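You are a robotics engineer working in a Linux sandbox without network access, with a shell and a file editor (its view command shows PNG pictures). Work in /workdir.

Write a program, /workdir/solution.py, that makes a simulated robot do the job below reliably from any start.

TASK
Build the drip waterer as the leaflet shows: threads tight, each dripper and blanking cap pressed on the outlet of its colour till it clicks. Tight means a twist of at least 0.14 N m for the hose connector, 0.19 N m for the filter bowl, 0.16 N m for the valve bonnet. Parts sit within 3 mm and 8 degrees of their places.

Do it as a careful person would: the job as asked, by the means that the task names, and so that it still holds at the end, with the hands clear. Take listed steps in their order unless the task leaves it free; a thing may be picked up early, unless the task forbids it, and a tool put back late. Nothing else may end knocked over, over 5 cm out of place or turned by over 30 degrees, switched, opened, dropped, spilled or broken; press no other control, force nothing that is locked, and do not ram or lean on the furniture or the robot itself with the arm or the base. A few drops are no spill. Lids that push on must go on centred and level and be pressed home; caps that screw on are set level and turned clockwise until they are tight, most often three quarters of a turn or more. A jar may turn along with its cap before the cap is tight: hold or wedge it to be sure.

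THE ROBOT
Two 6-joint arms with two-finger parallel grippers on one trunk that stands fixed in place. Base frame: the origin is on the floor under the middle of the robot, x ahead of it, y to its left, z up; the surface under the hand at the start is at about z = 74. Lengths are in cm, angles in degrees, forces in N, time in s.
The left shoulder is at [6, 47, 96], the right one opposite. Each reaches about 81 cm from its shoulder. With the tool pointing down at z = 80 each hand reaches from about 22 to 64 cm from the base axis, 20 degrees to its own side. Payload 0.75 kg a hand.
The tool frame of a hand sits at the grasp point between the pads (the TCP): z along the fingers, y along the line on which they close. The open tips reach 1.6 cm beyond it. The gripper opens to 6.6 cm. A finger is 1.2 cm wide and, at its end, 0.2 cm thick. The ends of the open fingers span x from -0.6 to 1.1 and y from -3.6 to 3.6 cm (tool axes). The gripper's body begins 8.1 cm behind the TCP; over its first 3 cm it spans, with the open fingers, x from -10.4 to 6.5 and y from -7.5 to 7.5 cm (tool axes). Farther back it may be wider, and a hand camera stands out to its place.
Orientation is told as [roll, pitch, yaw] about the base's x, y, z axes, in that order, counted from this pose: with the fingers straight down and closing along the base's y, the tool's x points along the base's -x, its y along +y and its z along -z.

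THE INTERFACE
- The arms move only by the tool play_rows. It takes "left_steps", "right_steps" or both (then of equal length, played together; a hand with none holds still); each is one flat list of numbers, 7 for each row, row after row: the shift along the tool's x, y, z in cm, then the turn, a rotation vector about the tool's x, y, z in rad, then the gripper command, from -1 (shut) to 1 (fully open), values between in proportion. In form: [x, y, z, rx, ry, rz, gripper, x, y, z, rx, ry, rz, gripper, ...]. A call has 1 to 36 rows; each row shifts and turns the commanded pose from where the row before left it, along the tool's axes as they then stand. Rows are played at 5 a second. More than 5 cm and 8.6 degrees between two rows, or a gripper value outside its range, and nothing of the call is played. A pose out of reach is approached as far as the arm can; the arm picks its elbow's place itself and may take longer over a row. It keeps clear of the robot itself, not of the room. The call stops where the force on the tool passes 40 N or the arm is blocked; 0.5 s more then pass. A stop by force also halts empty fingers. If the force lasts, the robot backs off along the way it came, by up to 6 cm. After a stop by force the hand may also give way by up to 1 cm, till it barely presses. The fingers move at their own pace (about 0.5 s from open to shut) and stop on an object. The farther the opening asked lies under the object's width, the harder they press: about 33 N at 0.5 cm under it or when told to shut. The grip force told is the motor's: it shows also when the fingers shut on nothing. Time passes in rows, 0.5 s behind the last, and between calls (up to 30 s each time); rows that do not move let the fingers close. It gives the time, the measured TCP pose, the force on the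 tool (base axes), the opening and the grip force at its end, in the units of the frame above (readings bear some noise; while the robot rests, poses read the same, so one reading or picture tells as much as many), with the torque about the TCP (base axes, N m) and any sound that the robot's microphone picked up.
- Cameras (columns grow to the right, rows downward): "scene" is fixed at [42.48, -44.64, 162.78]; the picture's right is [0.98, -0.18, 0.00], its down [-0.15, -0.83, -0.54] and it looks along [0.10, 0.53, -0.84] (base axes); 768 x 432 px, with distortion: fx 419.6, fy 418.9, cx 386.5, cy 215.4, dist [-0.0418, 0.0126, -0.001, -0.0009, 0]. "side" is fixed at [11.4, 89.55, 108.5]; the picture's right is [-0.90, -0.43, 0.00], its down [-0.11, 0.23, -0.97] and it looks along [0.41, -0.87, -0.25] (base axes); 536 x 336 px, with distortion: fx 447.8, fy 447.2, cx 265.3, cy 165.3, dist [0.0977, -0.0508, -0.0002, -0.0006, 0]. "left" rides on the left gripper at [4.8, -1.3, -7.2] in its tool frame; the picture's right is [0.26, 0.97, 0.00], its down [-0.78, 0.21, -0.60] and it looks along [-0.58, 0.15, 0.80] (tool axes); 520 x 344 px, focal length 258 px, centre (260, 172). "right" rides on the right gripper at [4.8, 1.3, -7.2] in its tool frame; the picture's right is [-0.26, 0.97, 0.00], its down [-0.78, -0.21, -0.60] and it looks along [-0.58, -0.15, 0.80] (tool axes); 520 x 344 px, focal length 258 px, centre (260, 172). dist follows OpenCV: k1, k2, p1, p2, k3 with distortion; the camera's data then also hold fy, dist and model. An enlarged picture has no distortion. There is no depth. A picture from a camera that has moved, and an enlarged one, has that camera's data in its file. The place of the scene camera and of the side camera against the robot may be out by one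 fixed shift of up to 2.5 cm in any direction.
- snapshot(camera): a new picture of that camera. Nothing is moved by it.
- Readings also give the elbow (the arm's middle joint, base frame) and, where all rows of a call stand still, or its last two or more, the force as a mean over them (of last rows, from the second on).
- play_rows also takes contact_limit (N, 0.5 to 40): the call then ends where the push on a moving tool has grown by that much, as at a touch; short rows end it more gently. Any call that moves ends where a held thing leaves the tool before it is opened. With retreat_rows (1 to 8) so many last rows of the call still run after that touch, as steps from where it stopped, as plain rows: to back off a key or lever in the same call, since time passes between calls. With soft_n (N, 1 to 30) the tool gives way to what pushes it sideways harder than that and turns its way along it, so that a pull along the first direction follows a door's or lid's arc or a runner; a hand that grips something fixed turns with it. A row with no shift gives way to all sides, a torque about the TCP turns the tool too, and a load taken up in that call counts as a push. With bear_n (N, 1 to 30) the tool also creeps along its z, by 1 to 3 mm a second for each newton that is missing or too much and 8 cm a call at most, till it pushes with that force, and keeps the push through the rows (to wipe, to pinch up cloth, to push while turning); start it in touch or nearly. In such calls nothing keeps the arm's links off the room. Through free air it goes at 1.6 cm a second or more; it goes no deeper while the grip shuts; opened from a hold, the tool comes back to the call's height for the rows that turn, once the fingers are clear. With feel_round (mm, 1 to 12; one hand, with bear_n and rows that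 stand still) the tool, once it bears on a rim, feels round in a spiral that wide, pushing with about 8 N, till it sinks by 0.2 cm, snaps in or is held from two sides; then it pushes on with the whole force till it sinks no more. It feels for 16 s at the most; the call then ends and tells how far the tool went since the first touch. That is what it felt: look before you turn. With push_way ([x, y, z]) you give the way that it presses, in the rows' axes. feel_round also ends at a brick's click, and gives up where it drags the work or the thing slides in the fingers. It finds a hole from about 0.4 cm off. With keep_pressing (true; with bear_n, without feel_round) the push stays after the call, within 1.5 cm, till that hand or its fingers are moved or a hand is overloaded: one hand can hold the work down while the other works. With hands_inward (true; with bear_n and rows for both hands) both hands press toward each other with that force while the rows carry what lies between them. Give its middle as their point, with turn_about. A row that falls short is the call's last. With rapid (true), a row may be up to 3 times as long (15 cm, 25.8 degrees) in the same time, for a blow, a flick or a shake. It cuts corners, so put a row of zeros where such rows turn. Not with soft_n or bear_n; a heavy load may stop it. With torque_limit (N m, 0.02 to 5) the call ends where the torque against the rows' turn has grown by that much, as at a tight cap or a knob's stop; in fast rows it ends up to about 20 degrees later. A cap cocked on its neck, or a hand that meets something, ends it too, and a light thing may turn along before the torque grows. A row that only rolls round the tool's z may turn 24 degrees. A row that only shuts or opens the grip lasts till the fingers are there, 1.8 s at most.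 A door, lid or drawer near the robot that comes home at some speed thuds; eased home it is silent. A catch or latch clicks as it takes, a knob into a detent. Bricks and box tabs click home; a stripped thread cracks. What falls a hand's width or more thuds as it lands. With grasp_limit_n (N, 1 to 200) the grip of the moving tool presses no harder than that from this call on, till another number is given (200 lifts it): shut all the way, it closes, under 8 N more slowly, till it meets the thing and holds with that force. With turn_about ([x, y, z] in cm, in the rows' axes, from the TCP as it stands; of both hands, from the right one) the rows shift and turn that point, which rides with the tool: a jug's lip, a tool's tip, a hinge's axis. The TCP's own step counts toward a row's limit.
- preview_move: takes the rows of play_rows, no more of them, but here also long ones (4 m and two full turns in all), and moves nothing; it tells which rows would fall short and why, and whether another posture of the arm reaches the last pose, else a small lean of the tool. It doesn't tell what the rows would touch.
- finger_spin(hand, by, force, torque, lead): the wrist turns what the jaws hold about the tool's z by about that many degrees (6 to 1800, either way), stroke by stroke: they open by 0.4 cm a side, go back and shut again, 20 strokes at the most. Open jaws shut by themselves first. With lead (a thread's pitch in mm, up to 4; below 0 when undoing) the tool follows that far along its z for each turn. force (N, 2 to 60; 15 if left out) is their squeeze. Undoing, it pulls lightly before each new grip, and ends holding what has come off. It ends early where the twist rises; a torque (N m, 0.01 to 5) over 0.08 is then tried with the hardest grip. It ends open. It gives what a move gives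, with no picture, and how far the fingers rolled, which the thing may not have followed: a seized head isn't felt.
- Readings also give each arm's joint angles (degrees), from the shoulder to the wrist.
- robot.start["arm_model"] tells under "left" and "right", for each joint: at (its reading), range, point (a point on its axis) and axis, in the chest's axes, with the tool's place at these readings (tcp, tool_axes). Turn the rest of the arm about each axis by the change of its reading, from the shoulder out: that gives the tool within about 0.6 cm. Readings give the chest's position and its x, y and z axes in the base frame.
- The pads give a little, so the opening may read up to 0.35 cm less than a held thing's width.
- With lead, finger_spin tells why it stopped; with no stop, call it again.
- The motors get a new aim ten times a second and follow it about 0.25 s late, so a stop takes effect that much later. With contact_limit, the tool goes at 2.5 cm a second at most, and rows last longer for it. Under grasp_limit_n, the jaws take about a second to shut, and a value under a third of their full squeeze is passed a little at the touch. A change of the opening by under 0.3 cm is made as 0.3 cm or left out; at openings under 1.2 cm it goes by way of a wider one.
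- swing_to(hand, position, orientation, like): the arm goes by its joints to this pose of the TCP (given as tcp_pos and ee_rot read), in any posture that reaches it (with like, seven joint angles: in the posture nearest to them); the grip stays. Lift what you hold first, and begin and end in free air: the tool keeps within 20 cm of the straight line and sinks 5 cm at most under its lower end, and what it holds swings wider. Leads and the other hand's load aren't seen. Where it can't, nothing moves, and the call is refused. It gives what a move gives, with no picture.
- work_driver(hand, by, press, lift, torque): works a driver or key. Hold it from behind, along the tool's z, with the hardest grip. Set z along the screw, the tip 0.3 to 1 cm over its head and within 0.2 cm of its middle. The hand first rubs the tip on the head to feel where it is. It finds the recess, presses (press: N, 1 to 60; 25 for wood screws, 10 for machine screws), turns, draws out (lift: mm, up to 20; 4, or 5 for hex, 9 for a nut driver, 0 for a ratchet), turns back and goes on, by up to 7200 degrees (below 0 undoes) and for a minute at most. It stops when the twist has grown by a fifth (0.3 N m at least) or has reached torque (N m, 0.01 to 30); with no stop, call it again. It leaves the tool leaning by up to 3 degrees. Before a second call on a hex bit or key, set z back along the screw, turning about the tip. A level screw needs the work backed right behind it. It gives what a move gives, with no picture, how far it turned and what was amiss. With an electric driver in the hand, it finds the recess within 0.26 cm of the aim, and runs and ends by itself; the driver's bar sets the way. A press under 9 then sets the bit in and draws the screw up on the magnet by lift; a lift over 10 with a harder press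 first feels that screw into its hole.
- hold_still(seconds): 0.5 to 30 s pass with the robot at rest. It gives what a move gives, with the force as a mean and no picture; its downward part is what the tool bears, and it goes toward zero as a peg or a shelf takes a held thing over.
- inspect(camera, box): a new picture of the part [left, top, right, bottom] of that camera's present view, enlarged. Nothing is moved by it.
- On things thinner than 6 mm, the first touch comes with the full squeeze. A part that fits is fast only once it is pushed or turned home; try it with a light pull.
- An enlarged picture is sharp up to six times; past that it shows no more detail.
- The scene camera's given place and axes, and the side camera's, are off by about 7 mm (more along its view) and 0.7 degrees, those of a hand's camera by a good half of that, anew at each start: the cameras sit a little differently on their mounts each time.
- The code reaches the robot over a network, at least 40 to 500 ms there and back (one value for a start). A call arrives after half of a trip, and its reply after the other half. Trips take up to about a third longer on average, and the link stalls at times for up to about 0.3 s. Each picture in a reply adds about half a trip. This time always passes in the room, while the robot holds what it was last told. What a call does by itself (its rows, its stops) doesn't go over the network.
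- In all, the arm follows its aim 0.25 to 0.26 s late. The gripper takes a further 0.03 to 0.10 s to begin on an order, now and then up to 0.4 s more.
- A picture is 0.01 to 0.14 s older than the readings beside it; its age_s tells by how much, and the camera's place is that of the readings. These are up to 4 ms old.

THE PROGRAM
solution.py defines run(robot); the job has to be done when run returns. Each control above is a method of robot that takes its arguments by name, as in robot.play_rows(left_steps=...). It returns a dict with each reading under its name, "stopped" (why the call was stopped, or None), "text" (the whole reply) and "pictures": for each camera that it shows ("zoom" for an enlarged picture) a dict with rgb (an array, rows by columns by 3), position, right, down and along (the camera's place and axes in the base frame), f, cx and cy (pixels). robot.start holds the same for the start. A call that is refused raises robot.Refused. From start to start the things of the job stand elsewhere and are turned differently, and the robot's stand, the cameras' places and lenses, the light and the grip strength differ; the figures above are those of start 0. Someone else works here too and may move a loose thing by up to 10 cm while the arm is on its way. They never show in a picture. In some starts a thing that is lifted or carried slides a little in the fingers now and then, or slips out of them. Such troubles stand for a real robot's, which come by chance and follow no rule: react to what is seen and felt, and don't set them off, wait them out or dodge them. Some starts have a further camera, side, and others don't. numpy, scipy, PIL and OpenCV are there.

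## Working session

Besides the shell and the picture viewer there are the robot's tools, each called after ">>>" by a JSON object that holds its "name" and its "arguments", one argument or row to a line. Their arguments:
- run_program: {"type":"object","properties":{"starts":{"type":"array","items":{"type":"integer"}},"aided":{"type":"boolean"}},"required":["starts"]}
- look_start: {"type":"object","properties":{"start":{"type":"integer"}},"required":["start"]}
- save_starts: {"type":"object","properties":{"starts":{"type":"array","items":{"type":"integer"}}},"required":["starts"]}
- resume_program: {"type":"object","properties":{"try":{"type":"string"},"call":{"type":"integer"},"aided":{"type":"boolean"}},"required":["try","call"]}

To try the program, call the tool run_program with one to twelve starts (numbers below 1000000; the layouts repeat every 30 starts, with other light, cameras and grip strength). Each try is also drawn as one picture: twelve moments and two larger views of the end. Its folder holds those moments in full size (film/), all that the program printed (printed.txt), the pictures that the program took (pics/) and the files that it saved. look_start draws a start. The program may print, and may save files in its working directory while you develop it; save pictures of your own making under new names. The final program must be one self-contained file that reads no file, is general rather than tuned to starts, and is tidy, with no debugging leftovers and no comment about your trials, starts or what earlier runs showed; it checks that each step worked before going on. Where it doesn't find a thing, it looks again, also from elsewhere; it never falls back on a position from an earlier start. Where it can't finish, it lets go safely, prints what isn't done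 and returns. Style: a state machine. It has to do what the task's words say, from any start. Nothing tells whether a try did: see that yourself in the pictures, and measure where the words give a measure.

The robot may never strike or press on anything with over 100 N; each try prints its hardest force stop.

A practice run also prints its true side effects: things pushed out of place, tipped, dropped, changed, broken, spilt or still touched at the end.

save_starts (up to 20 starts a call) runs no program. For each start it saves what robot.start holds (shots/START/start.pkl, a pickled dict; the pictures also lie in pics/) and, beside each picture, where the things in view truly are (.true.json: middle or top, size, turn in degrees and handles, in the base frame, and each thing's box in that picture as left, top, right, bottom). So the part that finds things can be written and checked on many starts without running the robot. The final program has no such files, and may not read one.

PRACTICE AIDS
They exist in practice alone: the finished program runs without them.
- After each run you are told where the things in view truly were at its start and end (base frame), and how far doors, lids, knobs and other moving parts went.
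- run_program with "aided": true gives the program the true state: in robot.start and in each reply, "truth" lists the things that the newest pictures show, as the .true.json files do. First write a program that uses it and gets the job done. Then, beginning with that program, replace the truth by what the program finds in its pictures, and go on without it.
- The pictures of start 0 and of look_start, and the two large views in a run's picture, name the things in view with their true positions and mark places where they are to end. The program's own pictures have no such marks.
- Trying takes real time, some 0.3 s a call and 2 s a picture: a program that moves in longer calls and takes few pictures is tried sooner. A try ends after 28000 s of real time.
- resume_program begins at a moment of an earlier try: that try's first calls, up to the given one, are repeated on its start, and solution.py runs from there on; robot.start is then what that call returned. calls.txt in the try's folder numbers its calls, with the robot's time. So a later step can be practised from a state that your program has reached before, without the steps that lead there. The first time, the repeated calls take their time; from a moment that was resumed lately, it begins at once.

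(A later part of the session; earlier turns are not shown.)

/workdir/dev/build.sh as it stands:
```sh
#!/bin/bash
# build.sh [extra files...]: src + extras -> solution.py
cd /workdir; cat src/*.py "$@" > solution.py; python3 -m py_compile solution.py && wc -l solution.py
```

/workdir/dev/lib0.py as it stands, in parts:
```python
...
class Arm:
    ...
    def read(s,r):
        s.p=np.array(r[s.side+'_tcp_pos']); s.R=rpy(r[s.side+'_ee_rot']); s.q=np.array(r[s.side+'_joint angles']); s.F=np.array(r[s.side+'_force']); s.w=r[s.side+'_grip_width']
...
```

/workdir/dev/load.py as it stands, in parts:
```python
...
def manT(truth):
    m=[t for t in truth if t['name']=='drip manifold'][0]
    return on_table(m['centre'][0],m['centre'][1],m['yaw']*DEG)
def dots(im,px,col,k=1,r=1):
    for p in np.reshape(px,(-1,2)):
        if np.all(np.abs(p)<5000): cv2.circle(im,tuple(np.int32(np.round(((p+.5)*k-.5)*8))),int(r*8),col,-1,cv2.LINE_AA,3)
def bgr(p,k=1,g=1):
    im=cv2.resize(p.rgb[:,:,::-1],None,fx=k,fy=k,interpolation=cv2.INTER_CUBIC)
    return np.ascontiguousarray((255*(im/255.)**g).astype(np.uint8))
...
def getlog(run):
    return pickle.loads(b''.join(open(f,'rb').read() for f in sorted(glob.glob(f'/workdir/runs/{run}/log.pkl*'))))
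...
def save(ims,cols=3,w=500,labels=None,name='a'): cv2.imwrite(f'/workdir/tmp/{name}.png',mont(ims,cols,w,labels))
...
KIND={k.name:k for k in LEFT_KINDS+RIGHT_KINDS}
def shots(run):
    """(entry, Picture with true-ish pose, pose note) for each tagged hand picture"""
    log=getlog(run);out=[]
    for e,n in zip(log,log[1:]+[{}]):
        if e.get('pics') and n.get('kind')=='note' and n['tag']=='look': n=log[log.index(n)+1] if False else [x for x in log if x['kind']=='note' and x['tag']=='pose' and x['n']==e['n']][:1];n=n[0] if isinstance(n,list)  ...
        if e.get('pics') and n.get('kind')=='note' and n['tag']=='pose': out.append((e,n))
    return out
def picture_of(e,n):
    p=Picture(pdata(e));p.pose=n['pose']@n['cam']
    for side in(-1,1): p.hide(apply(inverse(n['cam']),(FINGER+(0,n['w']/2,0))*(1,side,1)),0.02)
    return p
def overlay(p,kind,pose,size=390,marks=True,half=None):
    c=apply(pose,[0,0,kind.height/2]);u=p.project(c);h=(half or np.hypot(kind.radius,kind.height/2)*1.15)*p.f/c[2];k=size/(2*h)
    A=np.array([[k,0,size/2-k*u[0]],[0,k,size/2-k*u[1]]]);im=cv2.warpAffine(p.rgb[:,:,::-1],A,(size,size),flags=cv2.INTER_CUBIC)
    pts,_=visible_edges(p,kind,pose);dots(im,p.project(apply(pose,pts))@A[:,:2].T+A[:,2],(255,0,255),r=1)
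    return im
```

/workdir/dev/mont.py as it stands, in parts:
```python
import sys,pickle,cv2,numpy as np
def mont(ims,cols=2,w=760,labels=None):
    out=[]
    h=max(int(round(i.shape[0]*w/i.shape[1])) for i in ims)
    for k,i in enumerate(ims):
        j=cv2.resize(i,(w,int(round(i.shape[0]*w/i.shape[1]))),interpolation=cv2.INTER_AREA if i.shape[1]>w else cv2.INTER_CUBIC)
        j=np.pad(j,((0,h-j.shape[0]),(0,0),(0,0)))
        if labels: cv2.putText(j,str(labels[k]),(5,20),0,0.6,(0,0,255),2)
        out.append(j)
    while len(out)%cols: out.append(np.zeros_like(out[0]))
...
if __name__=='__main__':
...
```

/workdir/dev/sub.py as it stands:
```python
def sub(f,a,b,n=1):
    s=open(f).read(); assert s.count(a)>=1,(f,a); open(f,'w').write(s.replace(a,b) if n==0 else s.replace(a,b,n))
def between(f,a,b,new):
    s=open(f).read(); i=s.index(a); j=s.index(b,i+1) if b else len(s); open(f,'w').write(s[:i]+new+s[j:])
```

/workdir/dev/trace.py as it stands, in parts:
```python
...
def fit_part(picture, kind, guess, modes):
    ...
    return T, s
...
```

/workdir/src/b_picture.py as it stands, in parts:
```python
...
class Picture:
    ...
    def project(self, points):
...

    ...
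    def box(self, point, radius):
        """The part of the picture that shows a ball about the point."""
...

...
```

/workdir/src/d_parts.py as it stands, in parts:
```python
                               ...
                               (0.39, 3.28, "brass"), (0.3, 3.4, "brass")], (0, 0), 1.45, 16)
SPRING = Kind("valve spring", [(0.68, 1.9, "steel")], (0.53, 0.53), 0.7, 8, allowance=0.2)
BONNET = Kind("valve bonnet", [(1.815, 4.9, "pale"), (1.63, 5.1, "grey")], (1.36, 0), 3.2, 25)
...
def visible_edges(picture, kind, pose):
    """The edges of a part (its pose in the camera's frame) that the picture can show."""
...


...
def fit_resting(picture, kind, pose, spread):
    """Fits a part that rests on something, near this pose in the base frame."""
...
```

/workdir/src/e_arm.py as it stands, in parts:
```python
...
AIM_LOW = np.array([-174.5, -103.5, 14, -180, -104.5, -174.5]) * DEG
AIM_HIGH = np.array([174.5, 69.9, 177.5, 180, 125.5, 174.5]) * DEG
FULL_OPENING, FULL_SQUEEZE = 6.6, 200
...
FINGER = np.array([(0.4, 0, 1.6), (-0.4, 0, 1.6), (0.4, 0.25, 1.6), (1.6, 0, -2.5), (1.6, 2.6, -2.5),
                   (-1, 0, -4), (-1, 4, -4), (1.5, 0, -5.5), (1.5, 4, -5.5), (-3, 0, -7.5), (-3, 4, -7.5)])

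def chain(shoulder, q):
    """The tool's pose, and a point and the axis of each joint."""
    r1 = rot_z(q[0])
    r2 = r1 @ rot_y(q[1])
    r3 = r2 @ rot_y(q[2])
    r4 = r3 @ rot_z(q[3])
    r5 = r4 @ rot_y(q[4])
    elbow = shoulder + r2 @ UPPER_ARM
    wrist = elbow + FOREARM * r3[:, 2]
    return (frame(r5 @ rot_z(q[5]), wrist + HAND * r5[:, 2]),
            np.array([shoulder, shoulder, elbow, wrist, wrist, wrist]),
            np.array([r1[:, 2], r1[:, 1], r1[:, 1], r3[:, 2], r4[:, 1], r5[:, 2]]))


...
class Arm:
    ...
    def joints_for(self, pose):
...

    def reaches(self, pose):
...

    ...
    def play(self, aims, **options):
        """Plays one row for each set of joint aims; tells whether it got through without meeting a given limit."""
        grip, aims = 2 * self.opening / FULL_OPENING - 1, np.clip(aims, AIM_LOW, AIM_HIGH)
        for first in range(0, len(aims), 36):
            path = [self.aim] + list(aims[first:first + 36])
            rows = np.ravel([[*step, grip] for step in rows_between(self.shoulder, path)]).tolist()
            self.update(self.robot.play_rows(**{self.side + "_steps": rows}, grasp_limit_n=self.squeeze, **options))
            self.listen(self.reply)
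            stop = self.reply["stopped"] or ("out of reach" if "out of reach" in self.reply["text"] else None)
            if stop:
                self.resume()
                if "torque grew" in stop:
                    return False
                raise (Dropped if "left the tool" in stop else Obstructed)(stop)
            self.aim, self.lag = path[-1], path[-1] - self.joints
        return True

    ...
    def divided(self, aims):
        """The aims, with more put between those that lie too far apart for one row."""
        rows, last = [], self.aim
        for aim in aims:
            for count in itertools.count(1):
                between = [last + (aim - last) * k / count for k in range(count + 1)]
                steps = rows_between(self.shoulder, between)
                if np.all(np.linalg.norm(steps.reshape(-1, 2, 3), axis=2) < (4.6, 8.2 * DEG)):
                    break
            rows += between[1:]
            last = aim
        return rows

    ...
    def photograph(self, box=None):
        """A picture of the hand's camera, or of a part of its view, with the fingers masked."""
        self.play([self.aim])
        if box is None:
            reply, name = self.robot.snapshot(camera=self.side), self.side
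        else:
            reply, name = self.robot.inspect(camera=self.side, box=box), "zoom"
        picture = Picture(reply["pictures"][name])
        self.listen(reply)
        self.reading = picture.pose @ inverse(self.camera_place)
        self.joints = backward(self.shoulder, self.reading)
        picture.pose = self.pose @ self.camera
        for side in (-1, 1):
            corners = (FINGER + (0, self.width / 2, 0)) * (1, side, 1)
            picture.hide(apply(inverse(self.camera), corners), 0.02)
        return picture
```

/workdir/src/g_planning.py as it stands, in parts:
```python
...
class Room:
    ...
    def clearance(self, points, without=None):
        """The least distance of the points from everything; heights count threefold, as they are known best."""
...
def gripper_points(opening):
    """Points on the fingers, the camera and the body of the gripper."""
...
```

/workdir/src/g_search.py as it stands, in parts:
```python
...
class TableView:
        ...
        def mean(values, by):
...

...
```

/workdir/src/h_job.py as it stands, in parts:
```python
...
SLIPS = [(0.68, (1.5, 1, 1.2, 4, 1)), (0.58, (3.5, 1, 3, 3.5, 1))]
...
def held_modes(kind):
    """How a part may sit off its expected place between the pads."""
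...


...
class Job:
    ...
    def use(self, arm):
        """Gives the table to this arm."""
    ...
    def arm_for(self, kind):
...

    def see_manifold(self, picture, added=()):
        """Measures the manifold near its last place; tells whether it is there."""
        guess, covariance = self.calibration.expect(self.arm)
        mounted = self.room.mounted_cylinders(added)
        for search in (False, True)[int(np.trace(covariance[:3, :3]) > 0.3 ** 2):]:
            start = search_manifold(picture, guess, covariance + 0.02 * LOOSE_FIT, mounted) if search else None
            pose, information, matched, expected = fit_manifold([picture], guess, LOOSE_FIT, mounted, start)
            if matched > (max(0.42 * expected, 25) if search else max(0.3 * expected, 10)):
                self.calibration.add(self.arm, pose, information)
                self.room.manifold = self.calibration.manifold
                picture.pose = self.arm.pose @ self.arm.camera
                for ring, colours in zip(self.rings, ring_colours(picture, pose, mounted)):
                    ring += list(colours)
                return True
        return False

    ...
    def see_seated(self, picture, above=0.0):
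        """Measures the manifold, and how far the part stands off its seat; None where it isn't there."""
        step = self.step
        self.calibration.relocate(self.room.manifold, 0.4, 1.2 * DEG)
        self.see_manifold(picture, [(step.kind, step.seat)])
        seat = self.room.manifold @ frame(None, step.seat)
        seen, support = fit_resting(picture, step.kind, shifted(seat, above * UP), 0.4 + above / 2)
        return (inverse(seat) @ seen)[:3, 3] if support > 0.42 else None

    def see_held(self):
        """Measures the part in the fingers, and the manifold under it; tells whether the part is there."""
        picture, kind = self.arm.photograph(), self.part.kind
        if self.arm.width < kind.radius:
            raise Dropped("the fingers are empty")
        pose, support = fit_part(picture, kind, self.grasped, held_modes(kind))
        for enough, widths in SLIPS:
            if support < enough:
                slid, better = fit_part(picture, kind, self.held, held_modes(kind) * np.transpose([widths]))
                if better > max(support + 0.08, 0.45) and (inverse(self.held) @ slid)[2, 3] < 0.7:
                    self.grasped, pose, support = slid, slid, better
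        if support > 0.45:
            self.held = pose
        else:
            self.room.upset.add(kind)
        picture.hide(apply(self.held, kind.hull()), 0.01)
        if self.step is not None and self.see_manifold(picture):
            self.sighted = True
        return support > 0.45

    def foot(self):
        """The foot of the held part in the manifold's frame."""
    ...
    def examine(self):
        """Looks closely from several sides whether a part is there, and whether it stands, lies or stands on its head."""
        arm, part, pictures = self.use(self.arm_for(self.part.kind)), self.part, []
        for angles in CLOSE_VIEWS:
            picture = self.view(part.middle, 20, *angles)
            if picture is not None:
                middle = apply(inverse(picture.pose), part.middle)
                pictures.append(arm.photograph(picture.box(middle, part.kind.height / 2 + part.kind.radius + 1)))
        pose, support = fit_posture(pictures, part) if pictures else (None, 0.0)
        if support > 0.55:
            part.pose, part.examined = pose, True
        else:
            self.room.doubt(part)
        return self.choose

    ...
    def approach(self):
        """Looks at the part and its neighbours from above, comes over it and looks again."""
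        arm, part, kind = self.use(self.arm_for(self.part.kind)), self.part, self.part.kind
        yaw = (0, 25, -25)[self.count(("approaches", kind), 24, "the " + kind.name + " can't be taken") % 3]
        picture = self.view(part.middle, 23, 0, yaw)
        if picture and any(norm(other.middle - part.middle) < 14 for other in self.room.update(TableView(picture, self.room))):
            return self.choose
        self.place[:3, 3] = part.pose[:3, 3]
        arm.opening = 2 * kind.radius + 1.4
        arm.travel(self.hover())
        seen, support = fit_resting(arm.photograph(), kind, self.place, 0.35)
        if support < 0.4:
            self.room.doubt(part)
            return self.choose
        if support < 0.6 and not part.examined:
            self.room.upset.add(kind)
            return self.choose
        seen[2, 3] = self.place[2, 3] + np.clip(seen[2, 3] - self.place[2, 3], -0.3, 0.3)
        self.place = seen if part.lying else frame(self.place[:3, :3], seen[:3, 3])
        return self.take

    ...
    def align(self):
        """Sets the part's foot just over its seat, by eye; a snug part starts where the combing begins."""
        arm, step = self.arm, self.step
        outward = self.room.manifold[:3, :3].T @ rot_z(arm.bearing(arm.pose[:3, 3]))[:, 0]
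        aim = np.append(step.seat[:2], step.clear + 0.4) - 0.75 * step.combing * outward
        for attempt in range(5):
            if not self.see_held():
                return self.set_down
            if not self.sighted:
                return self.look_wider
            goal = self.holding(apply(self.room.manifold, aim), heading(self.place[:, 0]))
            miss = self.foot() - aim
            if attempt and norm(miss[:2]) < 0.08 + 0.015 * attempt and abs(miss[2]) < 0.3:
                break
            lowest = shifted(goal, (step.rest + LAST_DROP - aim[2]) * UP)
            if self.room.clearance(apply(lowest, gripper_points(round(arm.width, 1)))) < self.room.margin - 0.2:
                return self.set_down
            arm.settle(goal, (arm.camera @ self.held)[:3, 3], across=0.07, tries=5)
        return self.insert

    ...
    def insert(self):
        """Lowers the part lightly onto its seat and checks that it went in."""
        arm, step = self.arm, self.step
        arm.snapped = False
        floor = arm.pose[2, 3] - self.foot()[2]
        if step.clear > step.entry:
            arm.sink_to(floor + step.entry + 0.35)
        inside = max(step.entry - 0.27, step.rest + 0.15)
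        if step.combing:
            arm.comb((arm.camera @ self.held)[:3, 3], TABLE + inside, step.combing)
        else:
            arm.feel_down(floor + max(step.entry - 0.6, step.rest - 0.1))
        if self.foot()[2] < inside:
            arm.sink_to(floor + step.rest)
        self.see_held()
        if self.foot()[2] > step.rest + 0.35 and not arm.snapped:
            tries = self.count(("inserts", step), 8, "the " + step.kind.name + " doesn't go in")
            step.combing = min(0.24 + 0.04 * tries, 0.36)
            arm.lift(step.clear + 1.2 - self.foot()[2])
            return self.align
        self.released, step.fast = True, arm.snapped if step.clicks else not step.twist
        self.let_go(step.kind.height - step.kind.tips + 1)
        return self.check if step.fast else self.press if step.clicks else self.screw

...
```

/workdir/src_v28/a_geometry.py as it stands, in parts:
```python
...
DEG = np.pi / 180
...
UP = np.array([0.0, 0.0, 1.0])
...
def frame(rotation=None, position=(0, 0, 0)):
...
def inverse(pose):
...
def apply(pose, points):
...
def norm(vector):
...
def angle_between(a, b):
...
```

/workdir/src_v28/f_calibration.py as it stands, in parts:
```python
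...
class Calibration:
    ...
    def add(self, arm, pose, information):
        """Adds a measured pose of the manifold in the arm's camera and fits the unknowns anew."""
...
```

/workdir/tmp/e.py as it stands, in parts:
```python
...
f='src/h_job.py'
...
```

>>> {"name": "resume_program", "arguments": {
  "try": "033_start125",
  "call": 466,
  "aided": true
}}

```text
start 125: the program ran to its end; ended at 800 s after 21 calls; force stops 0; side effects: dw spring is still touched; picture: runs/034_start125/film.png
truly, at the start (base frame, cm): drip manifold middle [55.1, 17.4, 77.5], turned -101.0 degrees; filter screen middle [49.0, 54.0, 76.6], turned -68.0 degrees; valve piston middle [55.4, 45.4, 75.7], turned -60.0 degrees; valve spring middle [55.8, 39.5, 75.0], turned -98.0 degrees; filter bowl middle [52.1, 63.6, 77.1], turned -115.0 degrees; valve bonnet middle [60.9, 60.9, 76.5], turned -122.0 degrees; hose connector middle [45.2, 46.5, 76.1], turned -122.0 degrees; blue dripper middle [64.7, -4.9, 75.5], turned -109.0 degrees; yellow dripper middle [38.6, 0.7, 75.5], turned -102.0 degrees; green dripper middle [62.4, -23.6, 75.5], turned -63.0 degrees; red dripper middle [36.7, -6.0, 75.5], turned -91.0 degrees; blanking cap middle [49.8, -3.7, 74.9], turned -76.0 degrees; blanking cap middle [55.6, -20.7, 74.9], turned -110.0 degrees
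truly, at the end (base frame, cm): drip manifold middle [46.8, 8.4, 77.5], turned -93.0 degrees; filter screen middle [47.2, 16.4, 82.4], turned -115.0 degrees; valve piston middle [47.0, 9.6, 81.5], turned -119.0 degrees; valve spring middle [47.1, 27.6, 88.9], turned -130.0 degrees; filter bowl middle [47.3, 16.4, 82.9], turned 180.0 degrees; valve bonnet middle [60.9, 60.9, 76.5], turned -122.0 degrees; hose connector middle [45.2, 46.5, 76.1], turned -122.0 degrees; blue dripper middle [64.7, -4.9, 75.5], turned -109.0 degrees; yellow dripper middle [46.7, -20.1, 75.5], turned -125.0 degrees; green dripper middle [62.4, -23.6, 75.5], turned -63.0 degrees; red dripper middle [36.7, -6.0, 75.5], turned -91.0 degrees; blanking cap middle [54.7, -29.7, 74.9], turned -101.0 degrees; blanking cap middle [55.6, -20.7, 74.9], turned -110.0 degrees; drip waterer leaflet middle [77.3, 27.5, 87.3], turned -91.0 degrees
```

```bash
cd /workdir; cat > tmp/q.py <<'EOF'
exec(open('/workdir/dev/load.py').read())
log=getlog('034_start125');ims=[];L=[]
T=[x for x in log if x['kind']=='note' and x['tag']=='held'][0]['T']
for e,n in shots('034_start125'):
    p=picture_of(e,n)
    if e['kind']=='inspect':
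        print(p.size,p.f)
        ims.append(overlay(p,SPRING,T,size=700,half=2.0));L.append(e['tag'])
save(ims,2,700,L)
EOF
rm -f tmp/a.png; python3 tmp/q.py
```

```text
[520 344] 778.8
[520 344] 778.8
[520 344] 778.8
[520 344] 778.8
```

View /workdir/tmp/a.png

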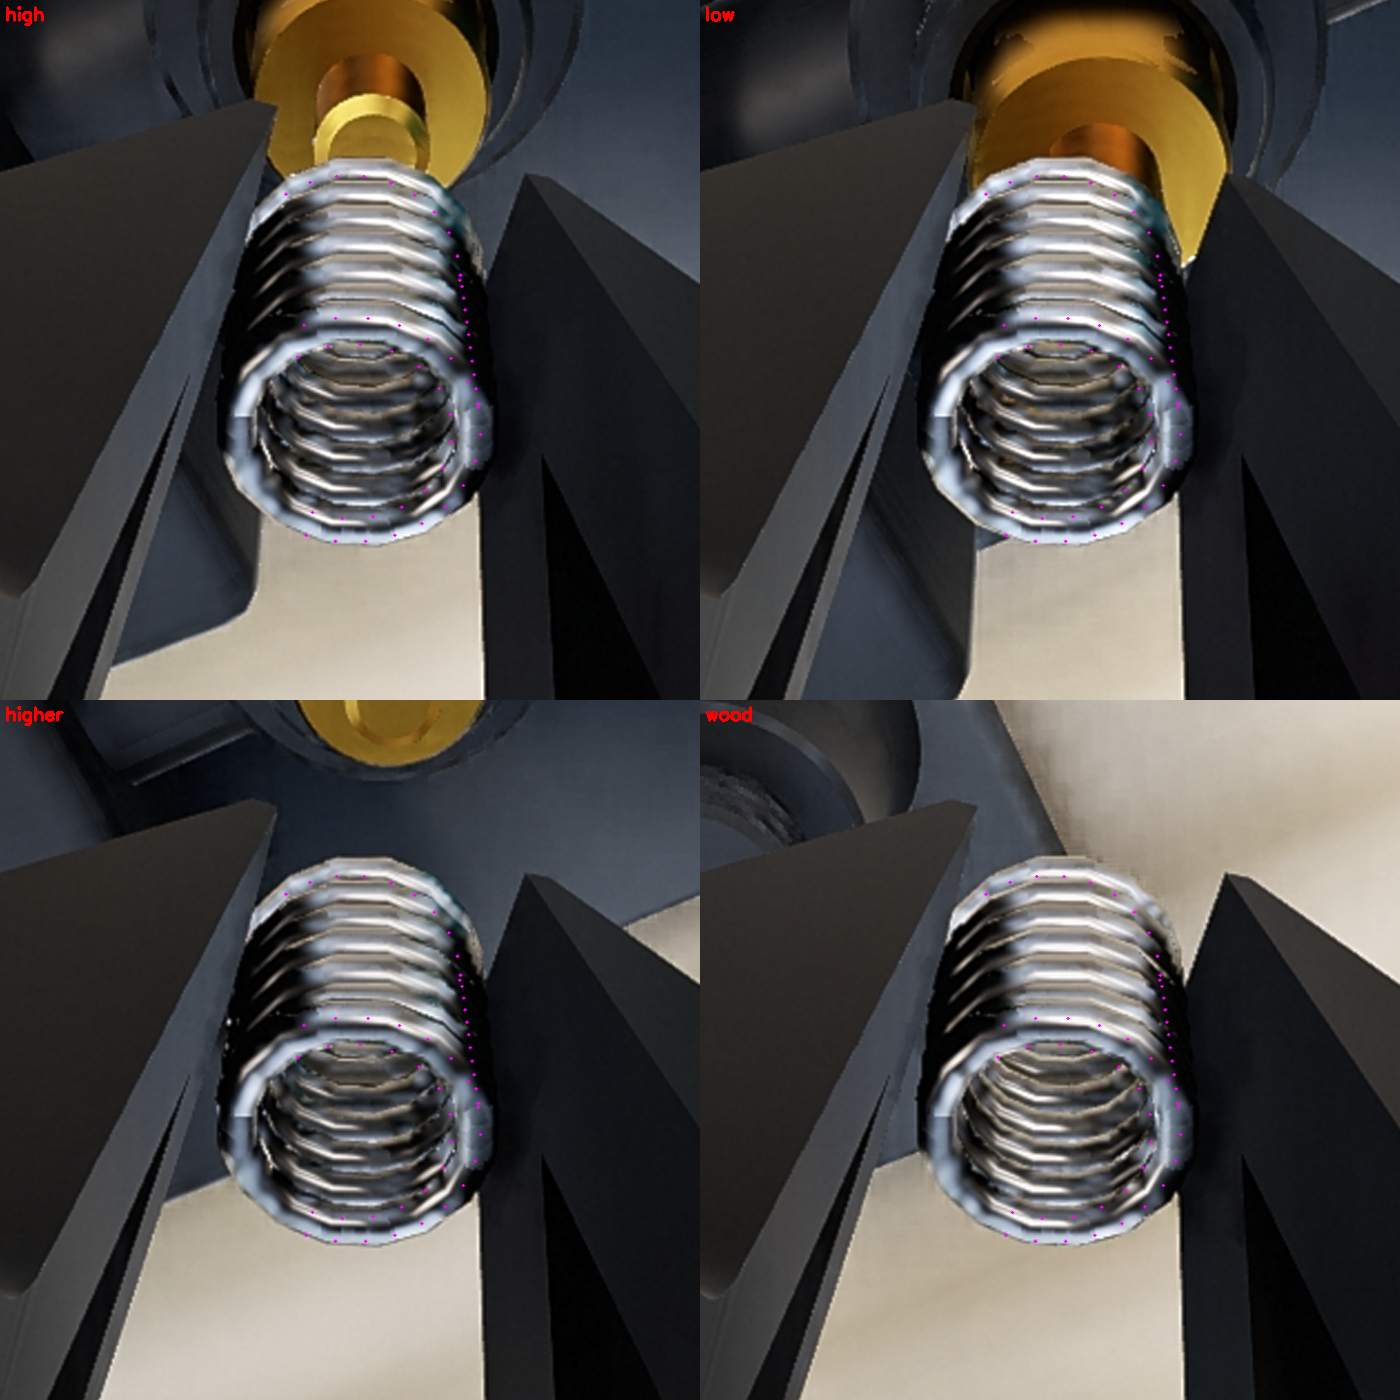

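```bash
cd /workdir; cat > tmp/q.py <<'EOF'
exec(open('/workdir/dev/load.py').read())
log=getlog('033_start163')
for e in log:
    if e['kind'] not in('note','check') and (778<=e['n']<=786 or 821<=e['n']<=830) and e['r'].get('truth'):
        t=[(t['centre'],t['tilt']) for t in e['r']['truth'] if t['name']=='blue dripper']
        print(e['n'],e['tag'],t,e['r'].get('right_grip_width'),e['r'].get('right_force'),e['r'].get('right_joint angles'))
    if e['kind']=='note' and e['tag']=='fit' and (778<=e['n']<=786 or 821<=e['n']<=830):
        d=inverse(e['guess'])@e['T'];print('   fit',e['n'],'%.2f'%e['s'],d[:3,3],(d[:2,2]/DEG).round())
print(manT([e for e in log if e['kind']=='play_rows' and e['n']==781][0]['r']['truth']))
EOF
python3 tmp/q.py; awk '$2>=829 && $2<=900' runs/033_start163/trace.txt | cut -c1-200
```

```text
778 carry blue dripper [([48.7, 4.4, 83.9], 0)] 2.28 [3.4, 3.7, 3.4] [49.4, 53.5, 0.0, 48.3, 4.0, 50.4, 1.9]
779 align blue dripper [([48.7, 4.4, 83.9], 0)] 2.28 [1.9, 2.2, 2.9] [49.4, 53.5, 0.0, 48.4, 4.0, 50.3, 1.9]
780 align blue dripper [([48.7, 4.4, 83.9], 0)] None None None
   fit 780 0.88 [-0.09 -0.01 -0.02] [1. 0.]
781 align blue dripper [([48.8, 4.3, 82.1], 1)] 2.28 [5.0, 7.0, 0.9] [49.4, 53.6, 0.0, 52.3, 3.8, 45.0, 2.0]
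782 align blue dripper [([48.4, 3.9, 82.7], 12)] 2.28 [-6.5, -7.3, 0.9] [49.3, 52.5, 0.0, 52.8, 4.2, 46.6, 2.2]
783 align blue dripper [([48.6, 4.2, 83.2], 13)] 2.28 [2.6, 2.3, 2.9] [49.3, 52.2, 0.0, 52.8, 4.0, 45.9, 2.3]
784 align blue dripper [([48.6, 4.1, 83.1], 13)] 2.28 [2.0, 2.5, 3.0] [49.3, 52.2, 0.0, 52.8, 4.0, 45.9, 2.3]
785 align blue dripper [([48.6, 4.1, 83.1], 13)] None None None
   fit 785 0.60 [ 0.06 -0.03 -0.01] [-0. -0.]
   fit 785 0.85 [0.33 0.   0.01] [-11.  -0.]
786 after_bump blue dripper [([48.6, 3.9, 91.4], 12)] 2.28 [-1.1, -0.1, -5.6] [49.2, 48.4, 0.0, 43.6, 3.6, 59.7, 2.2]
821 carry blue dripper [([48.6, 4.4, 83.9], 0)] 2.28 [1.9, 2.9, 3.2] [49.4, 53.3, 0.0, 48.8, 4.4, 50.7, 1.5]
822 align blue dripper [([48.6, 4.4, 83.7], 0)] 2.28 [2.5, 2.5, 3.5] [49.4, 53.3, 0.0, 49.1, 4.4, 50.4, 1.5]
823 align blue dripper [([48.6, 4.4, 83.7], 0)] None None None
   fit 823 0.91 [-0.08 -0.01 -0.08] [ 1. -0.]
824 align blue dripper [([48.6, 4.1, 82.3], 8)] 2.28 [7.7, 10.4, 4.3] [49.4, 52.8, 0.0, 53.6, 3.5, 44.8, 2.6]
825 align blue dripper [([48.6, 3.9, 83.1], 18)] 2.25 [3.3, 3.7, 2.6] [49.1, 51.9, 0.0, 53.6, 4.5, 46.1, 1.4]
826 align blue dripper [([48.7, 4.0, 82.9], 18)] 2.25 [-4.6, -3.9, 1.8] [49.3, 52.4, 0.0, 53.0, 3.5, 46.1, 2.5]
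827 align blue dripper [([48.5, 4.1, 83.0], 19)] 2.25 [2.3, 3.6, 3.4] [49.4, 52.0, 0.0, 53.7, 3.7, 45.5, 2.4]
828 align blue dripper [([48.5, 4.1, 82.9], 19)] 2.25 [2.0, 2.8, 1.7] [49.4, 52.0, 0.0, 53.7, 3.7, 45.5, 2.4]
829 align blue dripper [([48.5, 4.1, 82.9], 19)] None None None
   fit 829 0.53 [ 0.05 -0.05  0.03] [ 0. -0.]
   fit 829 0.81 [ 0.46 -0.01  0.08] [-17.  -0.]
830 after_bump blue dripper [([48.4, 3.8, 91.7], 18)] 2.25 [-1.4, -1.6, -4.6] [49.3, 47.3, 0.0, 45.3, 3.5, 59.3, 2.3]
[[ 0.31  0.95  0.   44.8 ]
 [-0.95  0.31  0.    8.3 ]
 [ 0.    0.    1.   74.  ]
 [ 0.    0.    0.    1.  ]]
1379 829 !! align blue dripper Refused row 2 steps farther than a row can; nothing moved
1382 830 after_bump > set_down  s0.91 m65/68 set4:0.10 s0.53 s0.81 m80/85
1405 845 set_down > choose  s0.79 s0.81 set3:0.31
1405 845 choose > approach blue dripper -> seat tilt 26 az -29 at [ 55.24 -38.02]
1419 855 approach > take  / s0.86
1432 862 take > carry w 2.28 held-plan [ 0.06 -0.    0.19] set3:0.04
1440 865 carry > align 
1461 878 align > insert foot [ 0.07 -0.05  1.49] inhand [-0.07  0.01  0.12] [ 1.3 -0. ] F [-4. -6.  2.] s0.86 m52/55 set4:0.08 s0.86 m63/66 set3:0.02 s0.92 m65/68
1478 889 insert > press  comb2 [-0.08 -0.03  1.49]>[-0.07  0.    0.7 ] s0.87 m54/58
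```

```bash
cd /workdir; cat > tmp/q.py <<'EOF'
exec(open('/workdir/dev/load.py').read())
import os,collections
D=collections.defaultdict(list);pairs=[]
for run in sorted(os.listdir('runs')):
    if run[:3] not in ('032','033'): continue
    log=[e for e in getlog(run) if e['kind'] not in('note','check')]
    groups=[];cur=[];prevtag=None;k=0;first=None
    for e in log:
        side='left' if 'left_steps' in e['kw'] else 'right'
        ok=e['kind']=='play_rows' and e['tag'].startswith('align') and len(e['kw'][side+'_steps'])>=63
        if e['tag']!=prevtag: k=0
        if ok: cur.append(np.array(e['r'][side+'_tcp_pos']))
        elif cur:
            for i,p in enumerate(cur[:-1]): D[(min(k,1),min(i,2))].append(p[2]-cur[-1][2])
            if len(cur)==1: D[(min(k,1),0)].append(0)
            if k==0: first=cur[0][2]-cur[-1][2]
            if k==1: pairs.append((first,cur[0][2]-cur[-1][2]))
            k+=1;cur=[]
        prevtag=e['tag']
for k in sorted(D): a=np.array(D[k]);print(k,len(a),'mean %.2f sd %.2f'%(a.mean(),a.std()),np.percentile(a,[0,1,5,25,75,95,100]))
print(len(pairs),np.corrcoef(np.array(pairs).T)[0,1])
EOF
python3 tmp/q.py
```

```text
(0, 0) 272 mean -0.09 sd 0.27 [-1.11 -0.66 -0.52 -0.24  0.05  0.35  0.8 ]
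(0, 1) 175 mean -0.05 sd 0.24 [-0.63 -0.55 -0.47 -0.2   0.08  0.35  0.78]
(0, 2) 128 mean -0.02 sd 0.22 [-0.68 -0.54 -0.4  -0.14  0.13  0.3   0.53]
(1, 0) 175 mean -0.06 sd 0.24 [-0.79 -0.69 -0.44 -0.21  0.11  0.31  0.49]
(1, 1) 99 mean -0.01 sd 0.24 [-0.73 -0.5  -0.42 -0.14  0.14  0.34  0.59]
(1, 2) 70 mean 0.02 sd 0.23 [-0.62 -0.59 -0.4  -0.09  0.15  0.38  0.57]
111 0.4987414646411172
```

```bash
cd /workdir; cat > tmp/q.py <<'EOF'
exec(open('/workdir/dev/load.py').read())
ims=[];L=[]
e,n=[s for s in shots('034_start125') if s[0]['kind']=='snapshot'][-1]
S=[(e,n)]+[s for s in shots('033_start163') if s[0]['n']==780]
for e,n in S:
    p=picture_of(e,n);im=bgr(p,2,0.55)
    for side in(-1,1):
        px=p.project(apply(inverse(n['cam']),(FINGER+(0,n['w']/2,0))*(1,side,1)));dots(im,px,(0,0,255),2,3)
        for k,q in enumerate(px): cv2.putText(im,str(k),tuple(np.int32(q*2+4).clip(-999,3000)),0,.5,(0,255,255))
        cv2.polylines(im,[cv2.convexHull(np.int32(px*2))],True,(0,255,0))
    ims.append(im[200:,200:900]);print(n['cam'][:3,3],n['w'])
save(ims,2,700)
EOF
rm -f tmp/a.png; python3 tmp/q.py
```

```text
[ 4.89 -1.26 -7.06] 1.43
[ 4.38  1.08 -7.32] 2.28
```

View /workdir/tmp/a.png

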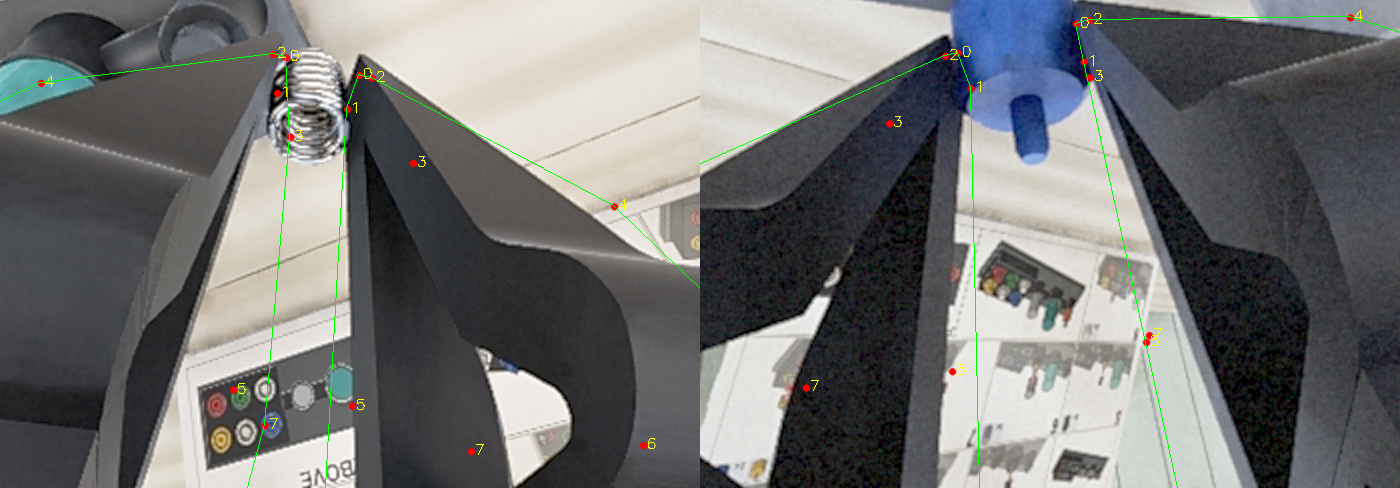

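```bash
cd /workdir; grep -n "FINGER" src/*.py | cut -c1-170; cat > tmp/q.py <<'EOF'
exec(open('/workdir/dev/load.py').read())
import os,collections
OLD=FINGER.copy();NEW=np.array([(0.5, 0, 1.6), (-0.4, 0, 1.6), (0.5, 0.25, 1.6), (1.5, 0.35, -2.5), (1.6, 2.6, -2.5),
                   (-1, 0.2, -4), (-1, 4, -4), (1.5, 0.5, -5.5), (1.5, 4, -5.5), (-3, 0.4, -7.5), (-3, 4, -7.5)])
D=collections.defaultdict(list)
for run in sorted(os.listdir('runs')):
    if run[:3] not in ('033',): continue
    log=getlog(run);seen=set();F={}
    for x in log:
        if x['kind']=='note' and x['tag']=='fit': F.setdefault(x['n'],x)
    for e,n in shots(run):
        if e['tag'].startswith('align') and e['tag'] not in seen:
            seen.add(e['tag']);f=F[e['n']];k=KIND[f['kind_']];r=[]
            for FINGER in (OLD,NEW):
                p=picture_of(e,n);T,s=fit_part(p,k,f['guess'],f['modes']);r+=[(T,s,len(visible_edges(p,k,T)[0]))]
            D[k.name.split()[-1]].append([r[0][1],r[1][1],r[0][2],r[1][2],norm((r[0][0]-r[1][0])[:3,3])])
for k in D: a=np.array(D[k]);print(k,a.mean(0),a.min(0)[:2],a[:,4].max().round(2))
EOF
python3 tmp/q.py
```

```text
src/e_arm.py:14:FINGER = np.array([(0.4, 0, 1.6), (-0.4, 0, 1.6), (0.4, 0.25, 1.6), (1.6, 0, -2.5), (1.6, 2.6, -2.5),
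src/e_arm.py:341:            corners = (FINGER + (0, self.width / 2, 0)) * (1, side, 1)
src/h_job.py:186:        return shifted(pose, (top + 0.7 - apply(pose, FINGER[:2])[:, 2].min()) * UP)
screen [  0.72   0.72 248.58 261.08   0.03] [0.64 0.64] 0.1
bowl [  0.84   0.83 240.58 252.     0.  ] [0.77 0.77] 0.0
piston [  0.85   0.86 113.5  121.33   0.02] [0.78 0.8 ] 0.13
spring [ 0.67  0.69 55.25 70.08  0.03] [0.52 0.53] 0.07
bonnet [  0.86   0.86 193.45 197.64   0.  ] [0.81 0.82] 0.0
connector [  0.81   0.81 274.64 276.82   0.  ] [0.79 0.79] 0.01
dripper [  0.87   0.86 120.16 130.2    0.01] [0.77 0.76] 0.03
cap [ 0.85  0.85 71.18 83.55  0.01] [0.8  0.82] 0.03
```

```bash
cd /workdir; cat > tmp/e.py <<'EOF'
exec(open('dev/sub.py').read())
f='src/e_arm.py'
between(f,"FINGER = np.array(","\n\ndef chain","""FINGER = np.array([(0.5, 0, 1.6), (-0.4, 0, 1.6), (0.5, 0.25, 1.6), (1.5, 0.35, -2.5), (1.6, 2.6, -2.5),
                   (-1, 0.2, -4), (-1, 4, -4), (1.5, 0.5, -5.5), (1.5, 4, -5.5), (-3, 0.4, -7.5), (-3, 4, -7.5)])
""")
sub(f,"""        grip, aims = 2 * self.opening / FULL_OPENING - 1, np.clip(aims, AIM_LOW, AIM_HIGH)
""","""        grip, aims = 2 * self.opening / FULL_OPENING - 1, np.clip(aims, AIM_LOW, AIM_HIGH)
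""")
sub(f,"""        for aim in aims:
            for count in itertools.count(1):""","""        for aim in np.clip(aims, AIM_LOW, AIM_HIGH):
            for count in itertools.count(1):""")
f='src/h_job.py'
sub(f,"step.clear + 0.4) - 0.75","step.clear + 0.7) - 0.75")
sub(f,"""            if self.room.clearance(apply(lowest, gripper_points(round(arm.width, 1)))) < self.room.margin - 0.2:
""","""            room = self.room.clearance(apply(lowest, gripper_points(round(arm.width, 1))))
            if room < self.room.margin - 0.2 or (miss_angle > 5 * DEG and not arm.reaches(goal)):
""".replace("(miss_angle > 5 * DEG and not arm.reaches(goal))","arm.joints_for(goal)[2] < AIM_LOW[2] + 8 * DEG"))
f='src/d_parts.py'
sub(f,'[(0.68, 1.9, "steel")], (0.53, 0.53)','[(0.71, 1.9, "steel")], (0.56, 0.56)')
EOF
python3 tmp/e.py; cat > tmp/q.py <<'EOF'
exec(open('/workdir/dev/load.py').read())
log=getlog('034_start125');ims=[];L=[]
T0=[x for x in getlog('033_start125') if x['kind']=='note' and x['tag']=='fit' and x['n']==450][0]['guess']
for e,n in shots('034_start125'):
    p=picture_of(e,n)
    if e['kind']=='inspect':
        for w in ((1,1,1,1,1),SLIPS[0][1]):
            T,s=fit_part(p,SPRING,T0,held_modes(SPRING)*np.transpose([w]));d=inverse(T0)@T
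            print(e['tag'],'%.2f'%s,d[:3,3],(d[:2,2]/DEG).round(1),(n['cam']@T)[:3,3])
        ims.append(overlay(p,SPRING,T,size=500,half=1.6));L.append(e['tag'])
save(ims,4,390,L)
EOF
rm -f tmp/a.png; python3 tmp/q.py; grep -n "def stance" -A32 src/g_planning.py
```

```text
high 0.69 [ 0.11 -0.1  -0.22] [-1.1 -0.1] [-0.27 -0.11  2.17]
high 0.69 [ 0.11 -0.1  -0.19] [-2.1 -0.1] [-0.27 -0.1   2.15]
low 0.70 [ 0.1  -0.1  -0.21] [-0.9 -0.2] [-0.26 -0.1   2.17]
low 0.76 [ 0.13 -0.09 -0.24] [-1.3 -0.2] [-0.28 -0.1   2.2 ]
higher 0.72 [ 0.11 -0.1  -0.2 ] [-1.  -0.1] [-0.26 -0.11  2.16]
higher 0.66 [ 0.14 -0.1  -0.23] [-1.8 -0.1] [-0.3  -0.11  2.19]
wood 0.73 [ 0.1  -0.1  -0.21] [-0.8 -0.1] [-0.26 -0.11  2.17]
wood 0.72 [ 0.15 -0.1  -0.24] [-1.7 -0.2] [-0.3 -0.1  2.2]
125:def stance(arm, room, foot, grip, opening, lift=4.0, without=None, yaws=None):
126-    """The best way to have the tool at a part's foot with this grip: its cost and the part's frame."""
127-    bearing, best = arm.bearing(foot), (np.inf, None)
128-    for yaw in bearing + np.arange(-150, 151, 10) * DEG if yaws is None else yaws:
129-        place = frame(rot_z(yaw), foot)
130-        pose = place @ grip
131-        joints = [arm.joints_for(shifted(pose, z * UP)) for z in (0, lift)]
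132-        spare = min(np.min(joints - JOINT_LOW), np.min(JOINT_HIGH - joints))
133-        cost = abs(wrap(yaw - bearing)) + 3 * max(0.0, 1 - spare / (10 * DEG)) ** 2 + 0.5 * abs(joints[0][3])
134-        cost += max(0.0, joints[0][1] - JOINT_HIGH[1] + 1.8 * DEG) / DEG
135-        if spare < 0 or cost > best[0] or not arm.reaches(arm.raised(pose, TRAVEL_Z)):
136-            continue
137-        points = apply(pose, gripper_points(round(opening, 1)))
138-        gap = room.clearance(points, without)
139-        toward_leaflet = np.max(points[:, 0] - max(foot[0], 62) - 0.45 * (points[:, 2] - TABLE))
140-        cost += 6 * max(0.0, 1.3 - gap) ** 2 + max(0.0, toward_leaflet - 1)
141-        if gap > room.margin and cost < best[0]:
142-            best = cost, place
143-    return best
144-
145-
146-def plan_transfer(arm, room, part, target, lift):
147-    """The cost, the grip and the frame for taking a part so that it can be set down at the target."""
148-    best, width = (np.inf, None, None), 2 * part.kind.radius
149-    for tilt in TILTS:
150-        grip, cost = grip_on(part.kind.tips, tilt), 6 * tilt
151-        if cost < best[0]:
152-            taking, place = stance(arm, room, part.pose[:3, 3], grip, width + 1.4, 5.0, part)
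153-            if cost + taking < best[0]:
154-                cost += taking + stance(arm, room, target, grip, width + 0.7, lift, part)[0]
155-                best = min(best, (cost, grip, place), key=lambda plan: plan[0])
156-    return best
157-
```

View /workdir/tmp/a.png

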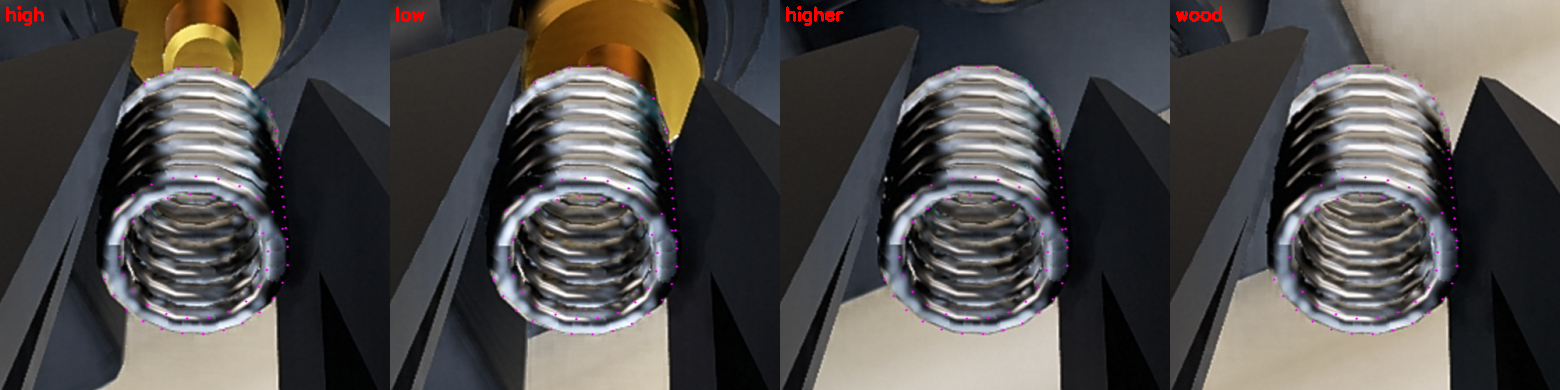

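```bash
cd /workdir; python3 - <<'EOF'
import re,glob,collections,numpy as np
D=collections.defaultdict(list);C=collections.defaultdict(list);A=collections.defaultdict(list)
for f in glob.glob('runs/03[23]*/trace.txt'):
    k=None
    for l in open(f):
        m=re.search(r'choose > approach (.*) ->',l)
        if m:k=m.group(1).split()[-1]
        s=[float(x) for x in re.findall(r' s(\d\.\d\d)',l)]
        if re.search(r'insert > (check|press|screw)',l): D[k].append(max(s))
        if re.search(r' check > ',l): C[k].append(max(s))
        if re.search(r' approach > take',l): A[k].append(max(s))
for k in D: print(k,len(D[k]),np.sort(D[k])[:4],'check',np.sort(C[k])[:4],'approach',np.sort(A[k])[:4])
EOF
grep -h "recheck >" runs/03[23]*/trace.txt | wc -l; grep -h "insert > align" runs/03[23]*/trace.txt | cut -c1-150
```

```text
screen 22 [0.63 0.63 0.64 0.64] check [0.59 0.62 0.63 0.63] approach [0.69 0.7  0.7  0.71]
bowl 22 [0.76 0.78 0.79 0.8 ] check [0.73 0.74 0.74 0.77] approach [0.81 0.81 0.82 0.82]
piston 22 [0.05 0.45 0.6  0.6 ] check [0.57 0.58 0.6  0.62] approach [0.84 0.85 0.85 0.85]
spring 22 [0.6  0.63 0.64 0.67] check [0.59 0.62 0.67 0.7 ] approach [0.62 0.62 0.63 0.65]
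bonnet 20 [0.78 0.83 0.83 0.84] check [0.72 0.77 0.78 0.79] approach [0.79 0.81 0.82 0.83]
connector 20 [0.77 0.77 0.78 0.79] check [0.72 0.72 0.72 0.73] approach [0.75 0.76 0.76 0.78]
dripper 79 [0.77 0.77 0.78 0.78] check [0.68 0.68 0.7  0.7 ] approach [0.62 0.66 0.68 0.69]
cap 38 [0.6  0.81 0.82 0.83] check [0.72 0.72 0.74 0.77] approach [0.76 0.8  0.82 0.82]
4
 405 210 insert > align foot [-0.01 -0.05  2.12] inhand [-0.16  0.15  0.06] [-0.3 -0.7] F [-1.  3. -6.] s0.73 m35/36
1074 620 insert > align foot [0.36 0.29 1.84] inhand [ 0.1  -0.15  0.1 ] [ 3.4 -0.5] F [-2.  0. -5.] s0.81 m38/43
 868 474 insert > align foot [ 0.2  -0.02  1.82] inhand [0.03 0.09 0.12] [0.7 0.1] F [-1.  1. -7.] s0.78 m40/45
 314 197 insert > align foot [0.11 0.01 2.32] inhand [ 0.02 -0.05  0.08] [ 0.5 -0.5] F [-1.  2. -5.] s0.75 m49/52
 593 355 insert > align foot [ 0.16 -0.01  2.63] inhand [ 0.04 -0.11 -0.04] [0.4 0. ] F [-3.  3. -6.] s0.83 m34/39
 476 312 insert > align foot [-0.25 -0.18  2.26] inhand [ 0.15 -0.04  0.07] [0.3 0.1] F [-2.  2. -6.] s0.70 m100/109
 261 172 insert > align foot [0.08 0.   2.16] inhand [-0.27 -0.07  0.07] [ 0.5 -0.5] F [-0. -1. -5.] s0.74 m45/54
 409 257 insert > align foot [ 0.05 -0.06  2.66] inhand [ 0.11 -0.08  0.08] [-0.6 -0.4] F [-1.  0. -5.] s0.66 s0.68 m44/45
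 782 466 insert > align foot [0.21 0.04 2.33] inhand [ 0.44 -0.14  0.06] [-5.4  0.2] F [-4.  4. -5.] s0.79 m87/98
 605 374 insert > align foot [ 0.12 -0.04  2.11] inhand [ 0.16 -0.09 -0.01] [ 1.  -0.1] F [-1.  2. -5.] s0.66 s0.64 m38/64
 295 167 insert > align foot [0.28 0.05 2.49] inhand [ 0.2  -0.    0.17] [ 0.1 -0.8] F [ 0.  1. -4.] s0.72 m16/34
 329 184 insert > align foot [ 0.03 -0.19  2.5 ] inhand [-0.28 -0.03  0.21] [ 9.9 -0.1] F [-0.  0. -5.] comb5 [-0.21 -0.04  1.63]>[ 0.17 -0.07  0.93] 
 960 519 insert > align foot [0.07 0.25 1.69] inhand [ 0.16 -0.07  0.15] [2.  0.1] F [-0.  1. -5.] s0.82 m14/21
 974 622 insert > align foot [0.12 0.1  2.29] inhand [0.05 0.   0.31] [ 0.6 -0.2] F [ 1.  0. -5.] comb5 [-0.21 -0.05  1.52]>[ 0.05 -0.06  0.74] s0.89 
 307 206 insert > align foot [0.29 0.13 2.72] inhand [-0.21 -0.08 -0.01] [-0.  -0.4] F [-2. -1. -4.] s0.72 m42/63
```

```bash
cd /workdir; cat > tmp/e.py <<'EOF'
exec(open('dev/sub.py').read())
f='src/h_job.py'
sub(f,'''    def see_manifold(self, picture, added=()):''','''    def enlarged(self, picture, kind, middle):
        """An enlarged picture of a part with its middle at this point of the camera's frame."""
        return self.arm.photograph(picture.box(middle, kind.height / 2 + kind.radius + 1))

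    def sharp(self, picture, kind, pose):
        """The picture that a part near this pose in the camera's frame is best measured in."""
        return self.enlarged(picture, kind, apply(pose, kind.height / 2 * UP)) if kind is SPRING else picture

    def see_resting(self, picture, kind, pose, spread):
        return fit_resting(self.sharp(picture, kind, inverse(picture.pose) @ pose), kind, pose, spread)

    def see_manifold(self, picture, added=()):''')
sub(f,"seen, support = fit_resting(picture, step.kind, shifted","seen, support = self.see_resting(picture, step.kind, shifted")
sub(f,"seen, support = fit_resting(arm.photograph(), kind","seen, support = self.see_resting(arm.photograph(), kind")
sub(f,'''                middle = apply(inverse(picture.pose), part.middle)
                pictures.append(arm.photograph(picture.box(middle, part.kind.height / 2 + part.kind.radius + 1)))
''','''                pictures.append(self.enlarged(picture, part.kind, apply(inverse(picture.pose), part.middle)))
''')
sub(f,'''        arm, part, pictures = self.use(self.arm_for(self.part.kind)), self.part, []
''','''        part, pictures = self.part, []
        self.use(self.arm_for(part.kind))
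''')
sub(f,'''        pose, support = fit_part(picture, kind, self.grasped, held_modes(kind))
''','''        sharp = self.sharp(picture, kind, self.held)
        pose, support = fit_part(sharp, kind, self.grasped, held_modes(kind))
''')
sub(f,"fit_part(picture, kind, self.held, held_modes","fit_part(sharp, kind, self.held, held_modes")
sub(f,'''        if self.foot()[2] > step.rest + 0.35 and not arm.snapped:
''','''        askew = angle_between((arm.pose @ arm.camera @ self.held)[:3, 2], UP) > 9 * DEG
        if (askew or self.foot()[2] > step.rest + 0.35) and not arm.snapped:
''')
EOF
python3 tmp/e.py; dev/build.sh dev/harness.py dev/trace.py
```

```text
2352 solution.py
```

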